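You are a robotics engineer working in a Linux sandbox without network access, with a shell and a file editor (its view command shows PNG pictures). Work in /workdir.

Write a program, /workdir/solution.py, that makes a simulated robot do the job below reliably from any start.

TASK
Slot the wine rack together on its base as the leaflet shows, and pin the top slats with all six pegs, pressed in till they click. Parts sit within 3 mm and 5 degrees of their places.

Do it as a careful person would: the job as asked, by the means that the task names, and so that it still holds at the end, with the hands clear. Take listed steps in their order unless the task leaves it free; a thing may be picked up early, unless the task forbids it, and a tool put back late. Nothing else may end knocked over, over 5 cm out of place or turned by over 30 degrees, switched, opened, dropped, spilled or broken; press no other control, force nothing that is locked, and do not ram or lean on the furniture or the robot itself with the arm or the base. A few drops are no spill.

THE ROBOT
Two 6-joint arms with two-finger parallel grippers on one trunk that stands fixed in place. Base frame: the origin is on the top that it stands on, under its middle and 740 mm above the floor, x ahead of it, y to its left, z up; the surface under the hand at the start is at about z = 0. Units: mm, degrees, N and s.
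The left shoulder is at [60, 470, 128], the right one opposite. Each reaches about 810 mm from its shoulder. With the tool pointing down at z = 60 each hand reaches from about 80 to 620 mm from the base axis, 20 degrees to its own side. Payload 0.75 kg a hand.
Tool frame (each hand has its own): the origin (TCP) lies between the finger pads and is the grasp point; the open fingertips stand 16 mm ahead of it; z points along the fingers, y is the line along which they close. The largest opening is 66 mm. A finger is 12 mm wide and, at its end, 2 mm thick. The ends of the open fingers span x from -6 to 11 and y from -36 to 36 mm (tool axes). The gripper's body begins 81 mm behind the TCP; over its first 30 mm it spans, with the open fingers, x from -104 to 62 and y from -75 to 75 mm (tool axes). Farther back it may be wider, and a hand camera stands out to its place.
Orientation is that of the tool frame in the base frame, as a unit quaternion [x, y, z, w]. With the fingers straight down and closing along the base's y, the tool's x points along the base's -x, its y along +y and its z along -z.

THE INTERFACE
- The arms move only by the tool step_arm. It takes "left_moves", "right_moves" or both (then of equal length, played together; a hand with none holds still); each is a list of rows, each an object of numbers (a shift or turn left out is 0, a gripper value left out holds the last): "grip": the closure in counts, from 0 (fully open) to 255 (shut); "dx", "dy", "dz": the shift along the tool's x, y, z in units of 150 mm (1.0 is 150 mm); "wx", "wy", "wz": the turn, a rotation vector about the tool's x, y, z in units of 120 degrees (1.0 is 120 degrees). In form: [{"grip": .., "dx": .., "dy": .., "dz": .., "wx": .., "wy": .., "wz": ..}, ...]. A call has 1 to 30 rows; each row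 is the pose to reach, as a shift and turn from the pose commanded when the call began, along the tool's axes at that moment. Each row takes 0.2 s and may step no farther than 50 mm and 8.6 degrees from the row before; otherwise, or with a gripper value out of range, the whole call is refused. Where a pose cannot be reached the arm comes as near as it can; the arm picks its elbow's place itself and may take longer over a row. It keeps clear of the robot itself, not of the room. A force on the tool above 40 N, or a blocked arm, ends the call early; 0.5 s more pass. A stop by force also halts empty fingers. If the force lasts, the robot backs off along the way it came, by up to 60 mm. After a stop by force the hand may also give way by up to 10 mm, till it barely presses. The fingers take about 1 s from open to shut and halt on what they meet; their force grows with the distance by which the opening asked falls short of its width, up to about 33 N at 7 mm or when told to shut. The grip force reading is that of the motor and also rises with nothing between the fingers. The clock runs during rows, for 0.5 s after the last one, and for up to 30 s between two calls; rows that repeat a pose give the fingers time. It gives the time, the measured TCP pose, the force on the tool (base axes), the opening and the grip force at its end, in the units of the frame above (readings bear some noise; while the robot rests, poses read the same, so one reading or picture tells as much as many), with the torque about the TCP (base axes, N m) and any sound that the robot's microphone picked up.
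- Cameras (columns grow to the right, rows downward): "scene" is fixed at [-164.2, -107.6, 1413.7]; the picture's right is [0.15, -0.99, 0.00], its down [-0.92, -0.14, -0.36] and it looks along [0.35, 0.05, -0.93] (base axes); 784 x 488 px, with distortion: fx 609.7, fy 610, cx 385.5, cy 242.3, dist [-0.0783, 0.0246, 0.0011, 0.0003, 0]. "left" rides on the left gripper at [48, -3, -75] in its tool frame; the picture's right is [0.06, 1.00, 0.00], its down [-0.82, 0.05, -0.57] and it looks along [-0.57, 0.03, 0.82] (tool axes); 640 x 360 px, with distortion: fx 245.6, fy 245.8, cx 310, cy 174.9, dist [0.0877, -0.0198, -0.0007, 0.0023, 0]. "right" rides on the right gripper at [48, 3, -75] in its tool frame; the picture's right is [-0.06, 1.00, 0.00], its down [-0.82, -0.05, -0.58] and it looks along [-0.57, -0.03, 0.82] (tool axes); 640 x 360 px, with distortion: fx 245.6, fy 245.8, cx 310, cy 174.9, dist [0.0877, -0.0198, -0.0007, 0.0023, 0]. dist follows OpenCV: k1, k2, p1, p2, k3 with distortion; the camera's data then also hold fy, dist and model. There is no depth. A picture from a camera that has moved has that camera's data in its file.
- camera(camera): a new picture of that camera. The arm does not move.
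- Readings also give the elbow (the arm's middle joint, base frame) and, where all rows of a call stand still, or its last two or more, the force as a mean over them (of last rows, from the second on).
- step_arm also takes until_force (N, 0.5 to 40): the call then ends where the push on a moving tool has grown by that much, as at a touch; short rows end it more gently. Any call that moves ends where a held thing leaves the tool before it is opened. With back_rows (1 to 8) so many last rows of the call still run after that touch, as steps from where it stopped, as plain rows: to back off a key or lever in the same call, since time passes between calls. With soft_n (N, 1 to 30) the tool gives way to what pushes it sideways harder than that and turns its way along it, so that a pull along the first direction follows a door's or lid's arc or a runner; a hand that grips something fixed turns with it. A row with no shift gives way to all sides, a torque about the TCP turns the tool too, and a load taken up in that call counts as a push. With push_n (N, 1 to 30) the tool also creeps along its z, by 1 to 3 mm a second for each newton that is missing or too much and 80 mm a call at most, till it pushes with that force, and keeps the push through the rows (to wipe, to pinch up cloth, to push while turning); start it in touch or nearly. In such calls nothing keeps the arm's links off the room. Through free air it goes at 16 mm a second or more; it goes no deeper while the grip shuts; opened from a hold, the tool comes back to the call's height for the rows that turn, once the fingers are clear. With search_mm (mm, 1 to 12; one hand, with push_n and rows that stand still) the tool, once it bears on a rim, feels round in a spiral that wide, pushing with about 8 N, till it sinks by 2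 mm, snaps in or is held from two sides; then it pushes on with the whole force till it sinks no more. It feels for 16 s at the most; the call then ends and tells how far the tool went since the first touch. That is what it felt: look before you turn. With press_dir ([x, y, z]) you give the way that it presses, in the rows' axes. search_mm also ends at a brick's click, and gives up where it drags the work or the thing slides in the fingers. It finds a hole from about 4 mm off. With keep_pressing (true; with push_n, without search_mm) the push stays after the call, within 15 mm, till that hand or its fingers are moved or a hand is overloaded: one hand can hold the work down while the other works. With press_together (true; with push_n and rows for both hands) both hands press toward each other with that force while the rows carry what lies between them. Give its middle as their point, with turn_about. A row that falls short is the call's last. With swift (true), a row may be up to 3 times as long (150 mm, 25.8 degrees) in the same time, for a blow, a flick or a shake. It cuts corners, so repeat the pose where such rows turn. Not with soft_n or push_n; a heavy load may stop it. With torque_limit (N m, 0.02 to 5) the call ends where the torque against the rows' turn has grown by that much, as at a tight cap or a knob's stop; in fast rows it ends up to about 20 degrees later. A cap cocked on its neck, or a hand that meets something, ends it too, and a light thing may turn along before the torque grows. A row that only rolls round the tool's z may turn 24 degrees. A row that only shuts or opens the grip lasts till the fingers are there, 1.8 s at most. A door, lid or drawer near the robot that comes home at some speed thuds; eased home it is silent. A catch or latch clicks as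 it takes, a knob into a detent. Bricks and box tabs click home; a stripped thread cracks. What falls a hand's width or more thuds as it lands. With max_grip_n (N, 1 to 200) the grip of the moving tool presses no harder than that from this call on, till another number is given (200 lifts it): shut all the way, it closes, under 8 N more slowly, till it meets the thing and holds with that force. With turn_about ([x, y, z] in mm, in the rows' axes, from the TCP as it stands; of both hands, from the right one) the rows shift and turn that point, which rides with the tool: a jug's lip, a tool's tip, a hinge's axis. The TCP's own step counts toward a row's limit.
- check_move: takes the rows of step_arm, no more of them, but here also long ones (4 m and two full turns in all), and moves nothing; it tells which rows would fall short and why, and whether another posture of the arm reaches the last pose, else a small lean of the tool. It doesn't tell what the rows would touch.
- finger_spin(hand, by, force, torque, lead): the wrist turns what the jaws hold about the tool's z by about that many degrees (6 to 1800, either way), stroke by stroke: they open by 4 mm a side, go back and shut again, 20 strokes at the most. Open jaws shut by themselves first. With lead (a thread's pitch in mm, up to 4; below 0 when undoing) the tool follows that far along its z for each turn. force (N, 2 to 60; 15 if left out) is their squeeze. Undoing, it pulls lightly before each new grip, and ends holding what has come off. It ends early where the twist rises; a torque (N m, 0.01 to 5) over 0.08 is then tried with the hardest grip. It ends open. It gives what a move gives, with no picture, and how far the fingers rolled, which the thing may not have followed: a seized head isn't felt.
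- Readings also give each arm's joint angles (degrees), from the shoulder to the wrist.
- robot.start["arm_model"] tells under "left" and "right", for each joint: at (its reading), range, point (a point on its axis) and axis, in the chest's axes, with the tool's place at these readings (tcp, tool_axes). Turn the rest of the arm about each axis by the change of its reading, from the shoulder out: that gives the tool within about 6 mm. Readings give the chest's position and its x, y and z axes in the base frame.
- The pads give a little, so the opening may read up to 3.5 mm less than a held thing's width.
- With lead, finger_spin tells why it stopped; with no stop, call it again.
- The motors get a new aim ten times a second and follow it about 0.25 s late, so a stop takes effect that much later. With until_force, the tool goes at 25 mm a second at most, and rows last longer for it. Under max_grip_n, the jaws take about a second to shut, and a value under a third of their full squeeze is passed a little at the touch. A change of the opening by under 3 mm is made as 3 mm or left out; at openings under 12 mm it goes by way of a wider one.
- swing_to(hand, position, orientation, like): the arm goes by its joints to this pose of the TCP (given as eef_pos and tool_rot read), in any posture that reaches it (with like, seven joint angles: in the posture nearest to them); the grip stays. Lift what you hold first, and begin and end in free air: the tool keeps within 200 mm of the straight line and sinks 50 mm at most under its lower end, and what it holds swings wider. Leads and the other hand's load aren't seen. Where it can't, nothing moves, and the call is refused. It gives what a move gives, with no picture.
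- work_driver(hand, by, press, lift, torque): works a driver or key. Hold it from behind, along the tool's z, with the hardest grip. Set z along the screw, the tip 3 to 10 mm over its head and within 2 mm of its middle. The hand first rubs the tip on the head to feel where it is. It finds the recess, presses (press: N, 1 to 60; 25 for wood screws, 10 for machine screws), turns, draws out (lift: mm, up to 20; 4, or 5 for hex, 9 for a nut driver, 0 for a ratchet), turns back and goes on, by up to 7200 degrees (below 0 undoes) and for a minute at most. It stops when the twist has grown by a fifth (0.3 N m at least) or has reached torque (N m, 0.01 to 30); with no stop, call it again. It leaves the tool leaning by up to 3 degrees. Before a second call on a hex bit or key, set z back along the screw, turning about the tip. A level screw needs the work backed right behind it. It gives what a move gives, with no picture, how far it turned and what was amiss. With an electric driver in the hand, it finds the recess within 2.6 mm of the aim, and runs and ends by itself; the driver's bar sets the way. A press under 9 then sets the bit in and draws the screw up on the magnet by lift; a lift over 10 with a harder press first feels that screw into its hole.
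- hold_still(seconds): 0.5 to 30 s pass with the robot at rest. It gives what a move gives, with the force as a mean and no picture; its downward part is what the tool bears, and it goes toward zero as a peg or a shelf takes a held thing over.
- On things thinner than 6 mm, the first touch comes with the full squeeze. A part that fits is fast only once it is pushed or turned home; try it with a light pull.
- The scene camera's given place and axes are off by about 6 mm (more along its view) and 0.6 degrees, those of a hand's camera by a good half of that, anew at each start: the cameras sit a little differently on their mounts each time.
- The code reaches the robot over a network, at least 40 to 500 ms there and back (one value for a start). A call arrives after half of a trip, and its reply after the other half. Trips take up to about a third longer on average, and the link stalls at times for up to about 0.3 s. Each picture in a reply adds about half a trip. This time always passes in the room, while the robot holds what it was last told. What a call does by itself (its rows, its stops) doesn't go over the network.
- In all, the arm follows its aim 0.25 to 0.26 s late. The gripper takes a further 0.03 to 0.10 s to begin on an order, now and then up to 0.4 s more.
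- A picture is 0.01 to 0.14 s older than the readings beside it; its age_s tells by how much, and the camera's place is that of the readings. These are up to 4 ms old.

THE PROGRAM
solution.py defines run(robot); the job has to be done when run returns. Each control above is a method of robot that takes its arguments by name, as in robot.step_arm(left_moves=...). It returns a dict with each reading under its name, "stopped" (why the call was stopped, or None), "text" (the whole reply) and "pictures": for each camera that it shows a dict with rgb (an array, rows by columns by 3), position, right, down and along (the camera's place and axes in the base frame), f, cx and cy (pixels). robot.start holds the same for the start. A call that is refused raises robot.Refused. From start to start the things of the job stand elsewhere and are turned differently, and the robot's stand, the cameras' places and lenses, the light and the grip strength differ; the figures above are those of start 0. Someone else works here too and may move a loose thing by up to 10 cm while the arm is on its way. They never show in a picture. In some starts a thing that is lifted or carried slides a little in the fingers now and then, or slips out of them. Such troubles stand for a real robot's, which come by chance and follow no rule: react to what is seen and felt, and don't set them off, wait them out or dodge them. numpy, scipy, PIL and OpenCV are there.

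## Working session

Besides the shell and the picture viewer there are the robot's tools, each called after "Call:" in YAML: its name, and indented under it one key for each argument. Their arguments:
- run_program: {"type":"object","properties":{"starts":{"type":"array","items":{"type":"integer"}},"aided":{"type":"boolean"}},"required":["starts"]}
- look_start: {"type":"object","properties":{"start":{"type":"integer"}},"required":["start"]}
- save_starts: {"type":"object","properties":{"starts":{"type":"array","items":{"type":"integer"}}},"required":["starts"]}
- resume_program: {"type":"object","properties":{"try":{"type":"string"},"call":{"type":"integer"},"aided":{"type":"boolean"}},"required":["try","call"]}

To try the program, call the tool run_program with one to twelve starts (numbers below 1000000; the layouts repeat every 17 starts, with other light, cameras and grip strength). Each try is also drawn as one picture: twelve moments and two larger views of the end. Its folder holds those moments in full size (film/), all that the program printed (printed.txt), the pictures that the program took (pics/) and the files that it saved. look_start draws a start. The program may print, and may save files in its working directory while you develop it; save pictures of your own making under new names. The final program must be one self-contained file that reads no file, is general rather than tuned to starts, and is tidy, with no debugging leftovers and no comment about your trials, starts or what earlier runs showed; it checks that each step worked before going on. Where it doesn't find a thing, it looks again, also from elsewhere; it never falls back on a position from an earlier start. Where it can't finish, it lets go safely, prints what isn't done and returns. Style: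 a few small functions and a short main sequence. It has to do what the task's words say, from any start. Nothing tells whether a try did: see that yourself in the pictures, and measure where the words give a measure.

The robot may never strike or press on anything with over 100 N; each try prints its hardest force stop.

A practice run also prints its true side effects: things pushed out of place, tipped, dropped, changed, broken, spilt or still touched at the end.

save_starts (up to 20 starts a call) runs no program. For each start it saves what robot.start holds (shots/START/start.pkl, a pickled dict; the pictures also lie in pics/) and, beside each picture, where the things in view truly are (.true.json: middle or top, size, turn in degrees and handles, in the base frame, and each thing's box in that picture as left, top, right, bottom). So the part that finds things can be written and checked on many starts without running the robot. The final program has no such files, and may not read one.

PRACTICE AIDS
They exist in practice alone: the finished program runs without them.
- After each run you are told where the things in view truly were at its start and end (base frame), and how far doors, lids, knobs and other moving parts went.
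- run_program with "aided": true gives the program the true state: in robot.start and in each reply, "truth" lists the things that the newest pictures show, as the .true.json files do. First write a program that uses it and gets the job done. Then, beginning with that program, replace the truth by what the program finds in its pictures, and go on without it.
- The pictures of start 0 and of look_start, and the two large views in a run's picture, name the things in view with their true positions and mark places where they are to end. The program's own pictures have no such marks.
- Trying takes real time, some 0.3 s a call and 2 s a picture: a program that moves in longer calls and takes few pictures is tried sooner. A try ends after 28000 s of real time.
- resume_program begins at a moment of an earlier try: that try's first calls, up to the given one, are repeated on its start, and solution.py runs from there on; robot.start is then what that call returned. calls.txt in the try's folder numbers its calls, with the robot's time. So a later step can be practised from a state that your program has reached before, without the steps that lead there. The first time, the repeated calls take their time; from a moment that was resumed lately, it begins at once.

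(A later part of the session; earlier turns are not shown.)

```bash
cd /workdir; wc -l src/*.py; cat dev/cfg.json; ls runs | tail -8
```

```text
   87 src/a_math.py
  148 src/b_shapes.py
  161 src/c_arm.py
  288 src/d_vision.py
  369 src/e_find.py
  258 src/f_plan.py
  243 src/g_rack.py
  184 src/h_robot.py
  370 src/i_job.py
 2108 total
{"overlays":false,"resume":"/workdir/runs/028_start66/snap/0471.pkl","stop_at":"peg"}
028_start67
028_start73
028_start74
028_start75
028_start76
028_start77
029_start66
030_start66
```

```bash
cd /workdir; cat src/i_job.py
```

```text
# ---------------------------------------------------------------- the steps of the job

# Places to look from, for the left arm: x, y, z, heading, lean and spin. The right arm mirrors them.
SURVEY = [(300, 260, 310, -40, 5, 0), (300, 210, 310, -50, 5, 0), (360, 290, 300, -90, 20, 0),
          (440, 230, 290, -10, 25, 0), (340, 340, 310, 0, 3, 0), (190, 250, 310, 0, -3, 0), (230, 220, 290, -140, 10, 0),
          (310, 420, 310, -90, 0, 0), (330, 450, 300, 70, 5, 0), (400, 300, 280, -25, 15, 172)]


def survey_posture(arm, place):
    return unchain(inverse(arm.shoulder) @ pointing(*np.multiply(place, [1, arm.side, 1, arm.side, 1, arm.side])))


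def survey(rig):
    """Looks over the table from many sides, learns the arms' true geometry and finds the parts."""
    scene = rig.scene
    sights = rig.pictures(scene.overview, *rig.arms)
    for arm in rig.arms:
        rig.swing(arm, survey_posture(arm, SURVEY[0]))
    for k, place in enumerate(SURVEY[1:]):
        rig.glide({arm: survey_posture(arm, place) for arm in rig.arms})
        sights += rig.pictures(*rig.arms, *[scene.overview] * (k in (4, 7)))
    rig.glide({arm: arm.parked() for arm in rig.arms})
    scene.learn_colours(sights)
    scene.find_base(sights)
    if scene.base.T is None:
        raise Trouble('the base was not found')
    scene.find(sights)
    scene.recalibrate_overview(sights)


def find_missing(rig):
    """Looks for the missing parts from ever more sides, first about where they were lost."""
    scene, sights = rig.scene, []
    unknown = [(box_hull((0, -700, 0), (800, 700, 80)), np.eye(4))]
    places = [part.last_seen.middle()[:2] for part in scene.missing() if part.last_seen][:2] * 2
    for place in [None] + places + [(350, 250), (350, -250), (520, -50), (170, 0), (250, 480), (300, -480)]:
        for arm in rig.arms:
            rig.park(arm)
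        overview = rig.pictures(scene.overview)
        if place is not None:
            for arm in rig.arms:
                rig.watch(arm, np.r_[RANDOM.normal(place, 25), 20], 280, keep_out=unknown)
        sights = sights[-8:] + rig.pictures(*rig.arms)
        scene.find(overview + sights)
        if not scene.missing():
            return
    scene.phantoms = []


def gripping(arm):
    """Tells whether the fingers are as far apart as their load makes them."""
    return arm.width > 3 if arm.load.kind is PEG else -5 < arm.width - arm.thickness < 2


def check_hold(arm):
    if not gripping(arm):
        raise Trouble('the %s is not in the hand' % arm.load.kind.name)


def look_before_taking(rig, arm, part):
    scene = rig.scene
    before = {other: other.middle() for other in scene.known() if other is part or other.kind is not PEG}
    scene.slide([part], 1.0)
    rig.look(arm, scene.overview)
    if part.T is None and part.kind is PEG:
        scene.phantoms.append((PEG, part.last_seen.middle()))
    if any(other.T is None or norm(other.middle() - place) > 8 for other, place in before.items()):
        raise Trouble('something has been moved')


def fetch(rig, plan):
    """Takes the part and lifts it."""
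    arm, part = plan.arm, plan.part
    rig.park(rig.scene.other(arm))
    rig.open_to(arm, plan.opening)
    rig.travel(arm, arm.solve(backed_off(part.T @ plan.tool)))
    look_before_taking(rig, arm, part)
    tool = over_table(part.T @ plan.tool)
    rig.settle(arm, backed_off(tool), 2.0)
    rig.straight(arm, shift(0, 0, 0.5) @ tool, free=False)
    rig.settle(arm, tool, 1.2, free=False)
    rig.open_to(arm, 0)
    arm.load, arm.grip, arm.thickness, part.slot = part, inverse(arm.pose()) @ part.T, plan.thickness, None
    arm.grip[1, 3] -= apply(arm.grip, plan.tool[:3, 3])[1]
    check_hold(arm)
    rig.straight(arm, lifted(arm.pose()))
    check_hold(arm)


def look_at_load(rig, arm, *owners, doubt=1.0):
    """Measures how the part sits in the fingers."""
    check_hold(arm)
    turning = 4.0 if arm.load.kind is PEG else 1.0
    spread = np.r_[1.5, 0.6, 1.5, turning * np.array([0.5, 1.5, 0.5])]
    rig.scene.belief.loosen([arm.load], doubt * spread, arm.pose())
    rig.look(arm, *owners, doubtful=[arm.load] * (doubt > 0.5))


def let_go(rig, arm):
    """Takes the strain out of the arm, so that it does not spring aside, then opens and backs off."""
    rig.straight(arm, arm.pose(), free=False)
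    arm.load = None
    rig.open_to(arm, min(arm.width + 9, OPEN))
    rig.straight(arm, backed_off(arm.pose()))


def bring(rig, arm, tool):
    """Carries the load to above this tool pose, and has the other arm watch it there."""
    part = arm.load
    height, distance = (30, 150) if part.kind is PEG else (HOVER, 240)
    rig.travel(arm, arm.solve(shift(0, 0, height) @ tool))
    check_hold(arm)
    rig.watch(rig.scene.other(arm), part.middle() - [0, 0, 0.7 * height], distance, part,
              arm.solids(arm.solve(tool)) + arm.solids(arm.solve(backed_off(tool))))


def put_down(rig, arm, spot):
    """Sets the held part on the table."""
    part, tool = arm.load, over_table(spot @ inverse(arm.grip))
    if part.kind is PEG:
        rig.travel(arm, arm.solve(lifted(tool)))
    else:
        bring(rig, arm, tool)
        look_at_load(rig, arm, rig.scene.other(arm))
    check_hold(arm)
    tool = over_table(shift(0, 0, -0.7 * (part.kind is not PEG)) @ spot @ inverse(arm.grip))
    rig.settle(arm, shift(0, 0, 7) @ tool, 1.5)
    rig.straight(arm, tool, 0.06, free=False)
    rig.scene.set_down(part, spot, 4.0 if part.kind is PEG else 2.0)
    let_go(rig, arm)
    rig.look(arm, doubtful=[part])


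def seat(rig, plan):
    """Lowers the held part into its slot while both cameras watch, and lets go once it is in."""
    scene, arm, part = rig.scene, plan.arm, plan.part
    other, in_slot = scene.other(arm), inverse(scene.base.T @ plan.slot) @ plan.goal
    entry = 16.0 if part.kind is PEG else 12.0

    def tool(height):
        return shift(0, 0, height) @ fitted_slot(scene, part.kind, plan.slot) @ in_slot @ inverse(arm.grip)

    def is_in(doubt=1.0):
        scene.jiggle(3 * doubt)
        look_at_load(rig, arm, other, doubt=doubt)
        return sits_in(scene, part, plan.slot)

    def lower():
        if Room(scene.solids()).gaps(hand(np.array([tool(0), tool(entry)]), arm.width)).min() < -1:
            raise NoWay('the hand has no room at the rack')
        rig.settle(arm, tool(entry + 4), 1.5)
        if is_in(0.3):
            return True
        rig.settle(arm, tool(entry))
        rig.straight(arm, tool(-1.5), 0.06, free=False)
        if is_in():
            return True
        rig.wiggle(arm, tool(max(misfit(scene, part, plan.slot)[2] - PEG_PROUD * (part.kind is PEG) - 6, -1.5)))
        rig.straight(arm, tool(-1.5), 0.06, free=False)
        return is_in()

    bring(rig, arm, tool(0))
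    for _ in range(3):
        if is_in() or lower():
            break
        rig.straight(arm, shift(0, 0, 20) @ arm.pose())
    else:
        raise Trouble('the %s does not go in' % part.kind.name)
    part.slot = plan.slot
    let_go(rig, arm)
    scene.belief.loosen([part], np.array([1, 1, 1.5, 1, 1, 0.5]), part.T)
    rig.look(arm, other)
    if not sits_in(scene, part, plan.slot):
        part.slot = None
        raise Trouble('the %s has not stayed in its place' % part.kind.name)
    part.home = part.kind is not PEG


def carry_out(rig, plan):
    try:
        fetch(rig, plan)
        if plan.slot is None:
            put_down(rig, plan.arm, plan.goal)
        else:
            seat(rig, plan)
    except Trouble:
        plan.part.failed_holds.append((plan.arm, plan.tool))
        raise


def press(rig, peg):
    """Pushes a peg that stands in its hole down with the shut fingertips till it clicks."""
    scene = rig.scene
    arm, way = plan_touch(scene, apply(scene.base.T @ peg.slot, PEG_TOP + [[0, 0, 26], [0, 0, 12], [0, 0, 0]]), peg)
    other, clicks = scene.other(arm), rig.clicks

    def tool(height):
        return shift(*apply(fitted_slot(scene, PEG, peg.slot), PEG_TOP + [0, 0, height])) @ way

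    def height():
        return (arm.pose() - tool(0))[2, 3]

    rig.make_room(arm, arm.solve(np.array([tool(0), tool(40), backed_off(tool(20))])))
    rig.open_to(arm, 0)
    rig.travel(arm, arm.solve(tool(40)))
    rig.watch(other, peg.middle(), 170, peg, arm.solids(arm.solve(tool(0))))
    rig.look(other)
    if peg.T is None:
        raise Trouble('the peg is gone')
    proud = misfit(scene, peg, peg.slot)[2]
    rig.settle(arm, tool(proud + 5), 1.0)
    for along in (0, 5, -5, 8, -8, 11, -11):  # a tip that has missed the lower hole is rocked into it
        rig.bear_down(arm, tool(min(proud, 10)), 12, along * scene.base.T[:3, 0])
        if height() < PEG_PROUD - 2.2:
            break
    for force in (22, 25, 28, 31):
        rig.bear_down(arm, tool(np.clip(height() - 3.5, 0, min(proud, 10))), force)
        if rig.clicks > clicks:
            rig.bear_down(arm, tool(0), 22)
            break
    rig.straight(arm, tool(40))
    clicked = rig.clicks > clicks
    peg.T = fitted_slot(scene, PEG, peg.slot) @ shift(0, 0, 0 if clicked else proud / 2)
    scene.belief.forget(peg, np.diag([0.1, 0.1, 1 if clicked else 25, 0.1, 0.1, 0]))
    peg.home = clicked
    rig.look(other, doubtful=[peg] * (not clicked))
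    peg.home = clicked or peg.T is not None and misfit(scene, peg, peg.slot)[2] < 1.5
    if not peg.home:
        raise Trouble('the peg has not clicked')


def push_free(rig, part):
    """Pushes a part that no hand can get round to where there is more room."""
    scene = rig.scene
    arm, start, end, goal = plan_push(scene, part)
    rig.park(scene.other(arm))
    rig.open_to(arm, 0)
    rig.travel(arm, arm.solve(backed_off(start)))
    look_before_taking(rig, arm, part)
    rig.settle(arm, start, 2.0, free=False)
    rig.straight(arm, end, 0.1, free=False)
    scene.set_down(part, goal, 8.0)
    rig.straight(arm, shift(*4 * unit(start[:3, 3] - end[:3, 3])) @ backed_off(end))
    rig.look(arm, scene.overview, doubtful=[part])


def withdraw(rig, arm):
    """Takes the hand out from among the parts, and up from whatever may stand unseen on the table."""
    with contextlib.suppress(NoWay):
        if Room(TABLE + rig.scene.solids()).gaps(bodies(arm, arm.q[None], arm.width, arm.load))[0] < 8:
            rig.straight(arm, (lifted if arm.load else backed_off)(arm.pose()))
    with contextlib.suppress(NoWay):
        if arm.pose()[2, 3] < 120:
            rig.travel(arm, arm.solve(shift(0, 0, 130 - arm.pose()[2, 3]) @ arm.pose()))
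    rig.swing(arm, arm.command)


def recover(rig):
    """Gets both hands empty, parks them and looks at what has changed."""
    for arm in sorted(rig.arms, key=lambda arm: arm.load is not None):
        if arm.load and not gripping(arm):
            arm.load.lose()
            let_go(rig, arm)
        withdraw(rig, arm)
        if arm.load:
            put_down(rig, arm, plan_aside(rig.scene, arm))
        rig.park(arm)
    for arm in rig.arms:
        rig.park(arm)
    rig.look(rig.scene.overview, *rig.arms)


def open_slots(scene):
    """The first kind of part that still has empty slots, and those slots."""
    for kind, slots in STAGES:
        free = [slot for slot in slots if not any(part.home and part.slot is slot for part in scene.parts)]
        if free:
            return kind, free
    return None, []


def clear_the_way(rig, seen):
    """Moves one of the parts that the growing rack would hide; tells whether there was one."""
    for part in rig.scene.loose():
        if part not in seen:
            seen.add(part)
            plan = part.slot is None and plan_clearing(rig.scene, part)
            if plan:
                carry_out(rig, plan)
                return True
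    return False


def fill(rig, kind, slots):
    """Does one thing towards filling one of the slots."""
    parts = [part for part in rig.scene.loose() if part.kind is kind]
    standing = [part for part in parts if kind is PEG and part.slot is not None]
    if standing:
        return press(rig, standing[0])
    if not parts:
        find_missing(rig)
        raise Trouble('no %s was to be seen' % kind.name)
    plan = plan_carry(rig.scene, parts, slots)
    if plan:
        return carry_out(rig, plan)
    on_table = [part for part in parts if overlap(part, [rig.scene.base]) < -1 and part.middle()[2] < 45]
    if not on_table:
        raise NoWay('no hand can get at the %s' % kind.name)
    push_free(rig, RANDOM.choice(on_table))


def build(rig):
    """Goes through the leaflet's steps; after any trouble it tidies up and looks again."""
    scene, sought, cleared, troubles, shaken = rig.scene, set(), {}, 0, False
    for _ in range(150):
        try:
            if shaken:
                recover(rig)
            if not sought.issuperset(scene.missing()):
                find_missing(rig)
            if any(not part.home and part.kind is not PEG for part in scene.rack()[1:]):
                inspect(rig)
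            shaken, sought = False, set(scene.missing())
            claim_slots(scene)
            kind, slots = open_slots(scene)
            if not slots:
                return
            if kind is PEG or not clear_the_way(rig, cleared.setdefault(slots[0][2, 3], set())):
                fill(rig, kind, slots)
            if len(open_slots(scene)[1]) != len(slots):
                troubles = 0
        except Trouble as trouble:
            print('Trying again, as', trouble)
            troubles, shaken, cleared = troubles + 1, True, {}
            if troubles > 8:
                return


def inspect(rig):
    """Looks the rack over from two sides, and notes which parts are truly in their places."""
    scene = rig.scene
    for arm in rig.arms:
        rig.watch(arm, apply(scene.base.T, np.array([0, 0, 200.0])), 280)
    for part in scene.rack()[1:]:
        scene.belief.loosen([part], np.array([1, 1, 1.5, 0.3, 0.3, 0.3]), part.T)
    rig.look(*rig.arms)
    for part in scene.rack()[1:]:
        if part.home or part.kind is not PEG:
            part.home = misfit(scene, part, part.slot).max() < 3
            part.slot = part.slot if part.home else None


def leave(rig):
    """Sets down whatever is still held and takes the hands away."""
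    for _ in range(3):
        with contextlib.suppress(Trouble):
            return recover(rig)


def run(robot):
    rig = Rig(robot)
    try:
        survey(rig)
        build(rig)
        inspect(rig)
    except Trouble as trouble:
        print('Giving up, as', trouble)
    leave(rig)
    undone = [part.kind.name for part in rig.scene.parts if part.kind in HOLDS and not part.home]
    print('Not in place: ' + ', '.join(undone) if undone else 'The rack is built and pinned.')
```

```bash
cd /workdir; cat src/h_robot.py; cat src/g_rack.py
```

```text
# ---------------------------------------------------------------- moving and looking

def efforts(postures):
    """For each step of a path, the share of the longest row that it takes."""
    T = chain(postures)[5]
    steps = untwist(inverse(T[:-1]) @ T[1:])
    return np.maximum(norm(steps[:, :3]) / 49, norm(steps[:, 3:]) / 8.4)


def resample(values, marks, wanted):
    return np.array([np.interp(wanted, marks, column) for column in values.T]).T


def spread_rows(paths, pace):
    """Equally many postures along each path, closer together at both ends."""
    paths = [np.vstack([between(a, b, 4.0) for a, b in zip(path, path[1:])]) for path in paths]
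    marks = [np.r_[0, np.cumsum(efforts(path) + 1e-6)] for path in paths]
    counts = np.arange(1, int(max(mark[-1] for mark in marks) / pace) + 4)
    progress = np.cumsum(np.minimum(np.minimum(counts, counts[::-1]), 3))
    return [resample(path, mark, mark[-1] * progress / progress[-1]) for path, mark in zip(paths, marks)]


class Rig:
    """The robot, driven by the true geometry that the scene holds."""

    def __init__(self, robot):
        self.robot, self.scene, self.last_sight, self.clicks = robot, Scene(robot.start), {}, 0
        self.arms = self.scene.arms

    def ask(self, control, **arguments):
        try:
            reply = getattr(self.robot, control)(**arguments)
        except self.robot.Refused as refusal:
            raise Trouble(str(refusal))
        self.clicks += 'snap' in reply['text']
        return reply

    def call(self, control, **arguments):
        reply = self.ask(control, **arguments)
        for arm in self.arms:
            arm.read(reply)
            if arm.load and arm.load.T is not None:
                arm.load.T = arm.pose() @ arm.grip
        return reply

    def swing(self, arm, command):
        """Goes to a posture by its joints; this also makes sure of what the arm is commanded to."""
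        T = arm.as_read(command)
        self.call('swing_to', hand=arm.name, position=T[:3, 3].tolist(),
                  orientation=Rotation.from_matrix(T[:3, :3]).as_quat().tolist(), like=list(arm.angles))
        arm.command = command

    def play(self, commands):
        """Sends joint commands as rows; gives the last reply."""
        paths = {arm: np.vstack([arm.command, rows]) for arm, rows in commands.items()}
        pieces = np.ceil(np.max([efforts(path) for path in paths.values()], 0) + 1e-6).astype(int)
        wanted = np.concatenate([k + np.arange(1, n + 1) / n for k, n in enumerate(pieces)])
        for chunk in np.array_split(wanted, 1 + len(wanted) // 21):
            moves = {}
            for arm, path in paths.items():
                rows = resample(path, np.arange(len(path)), chunk)
                steps = untwist(inverse(arm.as_read(arm.command)) @ arm.as_read(rows)) / np.repeat([150, 120], 3)
                moves[arm.name + '_moves'] = [dict(zip(('dx', 'dy', 'dz', 'wx', 'wy', 'wz'), s)) for s in steps.tolist()]
                arm.command = rows[-1]
            reply = self.call('step_arm', **moves)
            if reply['stopped'] or 'out of reach' in reply['text']:
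                for arm in paths:
                    arm.command = arm.q if reply['stopped'] else arm.q + lag(arm.q, 0)
                raise Trouble('the arm was stopped: %s' % (reply['stopped'] or 'out of reach'))
        return reply

    def glide(self, paths, pace=0.7, free=True):
        """Takes arms along paths of postures. What is left over in free air is made up for from then on."""
        rows = spread_rows([np.vstack([arm.q, path]) for arm, path in paths.items()], pace)
        reply = self.play({arm: arm.commands_for(postures) for arm, postures in zip(paths, rows)})
        for arm, postures in zip(paths, rows):
            arm.bias = np.clip(0.85 * arm.bias + 0.4 * free * np.abs(arm.ways) * (arm.q - postures[-1]), -0.4, 0.4)
        return reply

    def travel(self, arm, posture):
        """Goes to a posture. A peg is carried round the rack if it can be, as it would be lost in there."""
        scene = self.scene
        room = scene.room(arm, scene.solids(), scene.other(arm).q)
        if arm.load and arm.load.kind is PEG:
            with contextlib.suppress(NoWay):
                return self.glide({arm: route(arm, posture, room, Room([(OVER_RACK, scene.base.T)]))[1:]})
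        return self.glide({arm: route(arm, posture, room)[1:]})

    def park(self, arm):
        if np.abs(arm.q - arm.parked()).max() > 3:
            self.travel(arm, arm.parked())

    def make_room(self, arm, postures):
        """Parks the other arm if it is in the way of these postures."""
        other = self.scene.other(arm)
        if Room(other.solids(other.q)).gaps(bodies(arm, postures, OPEN)).min() < 25:
            self.park(other)

    def straight(self, arm, T, pace=0.2, free=True):
        """Takes the tool straight to T, or most of the way where T is just out of reach."""
        here = arm.pose()
        path = arm.solve(here @ twist(np.linspace(0, 1, 11)[1:, None] * untwist(inverse(here) @ T)))
        reached = np.argmax(np.r_[np.isnan(path).any(1), True])
        if reached < 5:
            raise NoWay('out of reach of the %s arm' % arm.name)
        return self.glide({arm: path[:reached]}, pace, free)

    def settle(self, arm, T, within=0.7, free=True):
        """Brings the tool to T as exactly as the joints allow; height and turn matter less."""
        for _ in range(5):
            here = arm.pose()
            error = np.r_[here[:3, 3] - T[:3, 3], untwist(inverse(T) @ here)[3:]]
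            if norm(error * [1, 1, 0.4, 0.6, 0.6, 0.6]) < within:
                break
            self.straight(arm, T, free=free)

    def wiggle(self, arm, T):
        """Circles about T, so that what bears on a chamfer slides in."""
        k = np.arange(18)
        radius = np.minimum(3, 1.5 * np.minimum(k + 1, k[::-1]))
        path = arm.solve(shift(radius * np.cos(k * np.pi / 4), radius * np.sin(k * np.pi / 4)) @ T)
        if not np.isnan(path).any():
            self.play({arm: arm.commands_for(path)})

    def bear_down(self, arm, T, force, sideways=0):
        """Makes the fingertips, at T, push down with this force, and with another one sideways."""
        above, q = arm.solve(shift(0, 0, np.array([10, 0])) @ T)
        ways = np.round(0.55 * np.clip((q - above) / NEGLIGIBLE, -1, 1))
        strain = joint_torques(q, HAND + 16, np.array([0, 0, -force]) + sideways) / STIFFNESS
        return self.play({arm: np.linspace(arm.command, q + lag(q, ways) - arm.bias + strain, 6)[1:]})

    def open_to(self, arm, width):
        if abs(width - arm.width) > 1.5 or not width:
            counts = round(float(np.clip((OPEN - width) / 0.26, 0, 255))) if width else 255
            self.call('step_arm', **{arm.name + '_moves': [{'grip': counts}]})

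    def pictures(self, *owners):
        sights = []
        for owner in owners:
            picture = self.ask('camera', camera=owner.name)['pictures'][owner.name]
            sights.append(Sight(owner, picture, self.arms))
            self.last_sight[owner] = sights[-1]
            if self.scene.table_colour:
                sights[-1].classify(self.scene.table_colour[owner])
        return sights

    def look(self, *owners, doubtful=()):
        """Brings the scene up to date with new pictures."""
        traces = self.scene.follow(self.pictures(*owners), doubtful)
        for arm in self.arms:
            if arm.load and arm.load.T is not None:
                arm.grip = inverse(arm.pose()) @ arm.load.T
        return traces

    def watch(self, arm, point, distance, part=None, keep_out=()):
        """Brings this arm's camera to where it has a good view of the point, or of the part there."""
        scene, other = self.scene, self.scene.other(arm)
        heading, lean, far, spin = combinations(np.arange(0, 360, 15.0), (25, 40, 52, 64, 76), (1, 1.25, 1.6), (0, 180))
        eyes = pointing(*point, heading, lean, spin) @ shift(0, 0, -distance * far) @ turn('y', 18)
        q = arm.solve(eyes @ shift(*-arm.mount[:3, 3]))
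        able = np.flatnonzero(np.minimum(q - LOWEST, HIGHEST - q).min(1) > 4)
        room = scene.room(arm, scene.solids() + list(keep_out), other.q)
        able = able[(room.gaps(bodies(arm, q[able], OPEN), 30.0) >= 30) & allowed(q[able], OPEN)]
        crossing = norm(np.cross(unit(eyes[:, :3, 3] - point), unit(other.camera(other.q)[0][:3, 3] - point)))
        worth = (0.4 + crossing) / far * np.sin(np.radians(lean)) ** 0.3 - norm((q - arm.q) * LEVERS) / 5000
        if not part:
            worth -= hidden(point, eyes[:, :3, 3], scene.solids())
        able = able[np.argsort(-worth[able])][:24]
        if part:
            worth[able] *= [self.view_of(part, arm, q[k]) * far[k] + 1 for k in able]
        self.open_to(arm, OPEN)
        for k in able[np.argsort(-worth[able])][:4]:
            try:
                return self.glide({arm: route(arm, q[k], room)[1:]})
            except NoWay:
                continue

    def view_of(self, part, arm, q):
        """How much of the part's edges the arm's camera would see from this posture."""
        sight = copy.copy(self.last_sight[arm])
        sight.q, sight.postures = q, [(a, q if a is arm else a.q) for a in self.arms]
        return agreement(self.scene.traces([sight], [part]))[1]


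# ---------------------------------------------------------------- the rack

def board_slots(z):
    return shift(np.array([-HALF_SPAN, HALF_SPAN]), 0, z) @ turn('z', 90)


RAIL_ROWS, SLAT_ROWS = np.array([-RAIL_GAP, RAIL_GAP]), np.array([-SLAT_PITCH, 0, SLAT_PITCH])
STAGES = [(kind, list(slots)) for kind, slots in (
    (RAIL, shift(0, RAIL_ROWS, 20)), (NOTCHED, board_slots(60)), (RAIL, shift(0, RAIL_ROWS, 120)),
    (DRILLED, board_slots(160)), (SLAT, shift(0, SLAT_ROWS, 233)),
    (PEG, shift(*combinations((-HALF_SPAN, HALF_SPAN), SLAT_ROWS), 219)))]
PEG_PROUD, PEG_TOP = 14.0, np.array([0, 0, 38.0])
OVER_RACK = box_hull((-85, -75, 0), (85, 75, 900))


def joints(xs, ys, z):
    return np.stack(combinations(xs, ys, [z]), 1)


# Where each kind of part bears on what lies under it, and where it bears the next ones.
ENDS = (-HALF_SPAN, HALF_SPAN)
FEET = {RAIL: joints(ENDS, 0, 8), NOTCHED: joints(RAIL_ROWS, 0, 8), DRILLED: joints(RAIL_ROWS, 0, 8),
        SLAT: joints(ENDS, 0, 0), PEG: joints(0, 0, 26)}
SEATS = {BASE: joints(ENDS, RAIL_ROWS, 28), RAIL: joints(ENDS, 0, 48), NOTCHED: joints(RAIL_ROWS, 0, 68),
         DRILLED: joints(SLAT_ROWS, 0, 73), SLAT: joints(ENDS, 0, 12)}


def fitted_slot(scene, kind, slot):
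    """The pose of a slot, going by where the parts under it truly are."""
    T = scene.base.T @ slot
    seats = np.vstack([apply(part.T, SEATS[part.kind]) for part in scene.rack() if part.kind in SEATS])
    seats = apply(inverse(T), seats)
    off = np.array([min(seats - foot, key=norm) for foot in FEET[kind]])
    off *= norm(off)[:, None] < 5
    skew = (off[-1, 1] - off[0, 1]) / (np.ptp(FEET[kind][:, 0]) + 1e-9)
    return T @ shift(*off.mean(0)) @ turn('z', np.degrees(skew))


def misfit(scene, part, slot):
    """How far the part's feet are from their seats, along the slot's axes."""
    feet = apply(inverse(fitted_slot(scene, part.kind, slot)) @ part.T, FEET[part.kind])
    return np.abs(feet[np.argsort(feet[:, 0])] - FEET[part.kind]).max(0)


def sits_in(scene, part, slot):
    """Tells whether the part is in the slot. A slat's holes have to line up; a peg only has to stand in its hole."""
    tolerance = {SLAT: (1.9, 2.5, 1.8), PEG: (3.5, 3.5, PEG_PROUD + 6)}.get(part.kind, (3.5, 3.5, 2))
    return part.T is not None and np.all(misfit(scene, part, slot) < tolerance)


def claim_slots(scene):
    """Notes the parts that turn out to sit in a slot."""
    for kind, slots in STAGES:
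        for part in [part for part in scene.loose() if part.kind is kind]:
            for slot in slots:
                if sits_in(scene, part, slot) and not any(p.slot is slot for p in scene.known([part])):
                    part.slot, part.home = slot, kind is not PEG


def turned_about(kind, T):
    """The poses in which a part of this kind is let go in the slot T."""
    if kind is PEG:
        return T @ shift(0, 0, PEG_PROUD) @ turn('z', np.arange(0, 360, 15.0))
    return T @ turn('z', np.array([0, 180.0]))


class Carry:
    """A plan to take a part with one hold and to let it go at a pose."""

    def __init__(self, cost, arm, part, hold, goal, slot=None):
        self.cost, self.arm, self.part, self.goal, self.slot = cost, arm, part, goal, slot
        holds = HOLDS[part.kind]
        self.tool, self.thickness, self.opening = holds.tools[hold], holds.thickness[hold], holds.openings[hold]


def cheapest(plans):
    return min((plan for plan in plans if plan and plan.cost < np.inf), key=lambda plan: plan.cost, default=None)


def rate_picks(scene, part, solids, rough=False):
    """For each arm and hold, what it costs to take the part; holds like those that have failed cost more."""
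    holds = HOLDS[part.kind]
    chosen = (~holds.rough | rough) & holds.suit(part.T)
    costs = {arm: rate_holds(arm, part.kind, part.T[None], scene.room(arm, solids), chosen)[0] for arm in scene.arms}
    for arm, tool in part.failed_holds:
        costs[arm] += 2 * (norm(untwist(inverse(tool) @ holds.tools)) < 22)
    return costs


def rate_slot(scene, kind, slot, solids):
    """For each arm and hold, the cost of the best way to put a part into this slot, and its pose then."""
    poses, out = turned_about(kind, scene.base.T @ slot), {}
    for arm in scene.arms:
        costs = rate_holds(arm, kind, poses, scene.room(arm, solids), ~HOLDS[kind].rough)
        out[arm] = costs.min(0), poses[costs.argmin(0)]
    return out


def plan_carry(scene, parts, slots):
    """The easiest way to get one of the parts into one of the slots, or else to where that is easier."""
    kind, solids, plans = parts[0].kind, scene.solids(), []
    places = [rate_slot(scene, kind, slot, solids) for slot in slots]
    for part in parts:
        for arm, pick in rate_picks(scene, part, scene.solids([part])).items():
            for slot, (place, poses) in zip(slots, (rated[arm] for rated in places)):
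                hold = np.argmin(pick + place)
                plans.append(Carry(pick[hold] + place[hold], arm, part, hold, poses[hold], slot))
    best = cheapest(plans)
    if best and best.cost < 9:
        return best
    return cheapest([best] + [plan_relay(scene, part, places, scene.solids([part])) for part in parts])


def rests(kind):
    """The ways to set a part down, best first. A drilled board that lay flat can only be stood on its end."""
    upright = [kind.rest, kind.rest @ kind.flip][:1 + (kind in REVERSIBLE)]
    return upright + [kind.lying(turn('y', angle)) for angle in (90, -90) if kind is DRILLED]


def free_spots(scene, kind, rest, solids):
    """Poses on the table that have room for a part, and how crowded they are."""
    x, y, heading = RANDOM.uniform((110, -420, 0), (560, 420, 360), (6000, 3)).T
    spots = shift(x, y) @ turn('z', heading) @ rest
    gaps = Room(FIXTURES + solids).gaps([(kind.points[::3], spots, 0)], 40.0)
    return spots[gaps > 12], 20 / gaps[gaps > 12]


def plan_aside(scene, arm):
    """Where the arm can best set down what it holds."""
    for rest in rests(arm.load.kind) + [arm.load.kind.lying(shift(*-arm.load.T[:3, 3]) @ arm.load.T)]:
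        if clears_table(rest @ inverse(arm.grip)[None], arm.width + 10):
            spots, crowding = free_spots(scene, arm.load.kind, rest, scene.solids())
            tools = over_table(spots @ inverse(arm.grip))
            costs = crowding + norm(tools[:, :3, 3] - arm.pose()[:3, 3]) / 200
            best = np.argsort(costs + rate(arm, tools, 0))[:400]
            costs = costs[best] + rate(arm, tools[best], arm.width + 10, scene.room(arm, scene.solids()))
            if costs.min(initial=np.inf) < np.inf:
                return spots[best[np.argmin(costs)]]
    raise NoWay('no room to set the %s down' % arm.load.kind.name)


def plan_relay(scene, part, places, later):
    """A move to a spot on the table from which, amid the later solids, the part can go to one of the places."""
    holds, plans = HOLDS[part.kind], []
    picks = rate_picks(scene, part, scene.solids([part]), rough=True)
    for rest in rests(part.kind):
        onward = {arm: np.min([rated[arm][0] for rated in places], 0) for arm in scene.arms}
        if part.kind is DRILLED and rest[2, 2] < 0.7:
            if abs(part.T[2, 1]) < 0.5:
                break
            onward = dict.fromkeys(scene.arms, np.where(holds.suit(rest) & ~holds.rough, holds.costs, np.inf))
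        first = {arm: np.where(holds.suit(rest), cost, np.inf) for arm, cost in picks.items()}
        if min(cost.min() for cost in first.values()) < np.inf:
            plans.append(best_spot(scene, part, rest, first, onward, later))
    return cheapest(plans)


def best_spot(scene, part, rest, first, onward, later):
    """The move to the spot that best suits one of the first holds and one of the onward ones."""
    kind, others = part.kind, scene.solids([part])
    spots, crowding = free_spots(scene, kind, rest, others + later)

    def leg(costs, poses, solids):
        best = {arm: (cost <= np.sort(cost)[5]) & (cost < np.inf) for arm, cost in costs.items()}
        return np.array([cost + rate_holds(arm, kind, poses, solids and scene.room(arm, solids), best[arm])
                         for arm, cost in costs.items()])

    def total(chosen, now, then):
        rest_of_way = leg(onward, kind.righted(spots[chosen]), then).min((0, 2)) + crowding[chosen]
        return leg(first, spots[chosen], now) + rest_of_way[:, None]

    for batch in np.array_split(np.argsort(total(slice(None), None, None).min((0, 2)))[:720], 6):
        costs = total(batch, others, later)
        if costs.min(initial=np.inf) < np.inf:
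            arm, spot, hold = np.unravel_index(np.argmin(costs), costs.shape)
            return Carry(0.7 * costs.min() + 4, scene.arms[arm], part, hold, spots[batch[spot]])


def fingertip_ways():
    """Poses of the shut hand whose lowest point is at the origin."""
    tools = pointing(0, 0, 0, *combinations(np.arange(0, 360, 15.0), np.arange(0, 71, 10.0), (0, 90, 180, 270)))
    corners = joints((TIP_X - TIP_WIDTH / 2, TIP_X + TIP_WIDTH / 2), (-2, 2), 16) @ np.swapaxes(tools[:, :3, :3], 1, 2)
    lowest = corners[..., 2:] < corners[..., 2:].min(1, keepdims=True) + 0.3
    tools[:, :3, 3] = -(corners * lowest).sum(1) / lowest.sum(1)
    return tools


def plan_touch(scene, points, part):
    """The arm and the way in which its shut fingertips best get to all these points, the first clear of the part."""
    ways = fingertip_ways()
    tools = shift(*points.T[..., None]) @ ways
    costs = np.array([np.maximum(rate(arm, tools[0], 0, scene.room(arm, scene.solids())),
                                 rate(arm, tools[1:], 0, scene.room(arm, scene.solids([part]))).max(0))
                      + 8 * (1 + ways[:, 2, 2]) for arm in scene.arms])
    if costs.min() == np.inf:
        raise NoWay('the %s cannot be touched' % part.kind.name)
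    arm, way = np.unravel_index(np.argmin(costs), costs.shape)
    return scene.arms[arm], ways[way]


def pushes(scene, part, count=1500):
    """Random pushes on the sides of a part: the fingertips' paths, and about where the part would then be."""
    E = part.kind.edges
    points, normals = apply(part.T, np.r_[E[:, :3], E[:, :3]]), np.r_[E[:, 6:9], E[:, 9:12]] @ part.T[:3, :3].T
    bottom = points[:, 2].min()
    k = RANDOM.choice(np.flatnonzero((np.abs(normals[:, 2]) < 0.7) & (points[:, 2] < bottom + 5)), count)
    at, length = np.c_[points[k, :2], np.full(count, bottom + 4)], RANDOM.uniform(20, 90, count)
    way = turn('z', np.degrees(np.arctan2(-normals[k, 1], -normals[k, 0])) + RANDOM.uniform(-20, 20, count))[:, :3, 0]
    lever = at - part.middle()
    angle = np.degrees(length * np.cross(lever, way)[:, 2] / (norm(lever) ** 2 + points[:, :2].var(0).sum()))
    paths = at[:, None] + way[:, None] * np.c_[np.full(count, -10), length / 2, length][..., None]
    goals = shift(*paths[:, 2].T) @ turn('z', angle * RANDOM.uniform(0.5, 1, count)) @ shift(*-at.T) @ part.T
    return paths[np.abs(angle) < 40], goals[np.abs(angle) < 40]


def plan_push(scene, part):
    """A push that leaves the part easier to take: the arm, its first and last pose, and the part's pose then."""
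    (paths, goals), kind = pushes(scene, part), part.kind
    solids = scene.solids([other for other in scene.parts if other is part or other.kind is PEG])
    room, poses = Room(FIXTURES + solids), np.r_[part.T[None], goals]
    gaps, fingers = room.gaps([(kind.points, poses, 0)]), room.gaps([(joints(0, 0, 25), shift(*paths[:, 0].T), 0)])
    free = np.flatnonzero((gaps[1:] > min(gaps[0] - 1, 3)) & (fingers > 20))[:150]
    costs = [rate_holds(arm, kind, goals[free], scene.room(arm, solids), HOLDS[kind].suit(part.T)) for arm in scene.arms]
    costs = np.min(costs, (0, 2), initial=20) - room.gaps([(kind.middle[None], goals[free], 0)], 120.0) / 20
    for k in free[np.argsort(costs)]:
        with contextlib.suppress(NoWay):
            arm, way = plan_touch(scene, paths[k], part)
            return arm, shift(*paths[k, 0]) @ way, shift(*paths[k, 2]) @ way, goals[k]
    raise NoWay('the %s cannot be pushed free' % kind.name)


def plan_clearing(scene, part):
    """A move for a part that has fallen over or would be hard to get at once the rack has grown, else None."""
    order = [kind for kind, _ in STAGES]
    staying = [s for p in scene.known() if p.kind not in order[:order.index(part.kind) + 1] for s in p.solids()]
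    slots = [T for kind, slots in STAGES if kind is part.kind for T in slots]
    height = slots[-1][2, 3] + part.kind.high[2]
    later = staying + [(box_hull((-135, -95, 0), (135, 95, height)), scene.base.T)]
    now, then = (min(cost.min() for cost in rate_picks(scene, part, solids, True).values()) for solids in (staying, later))
    if then > now + 1 or part.fallen():
        return plan_relay(scene, part, [rate_slot(scene, part.kind, T, staying) for T in slots], later)
```

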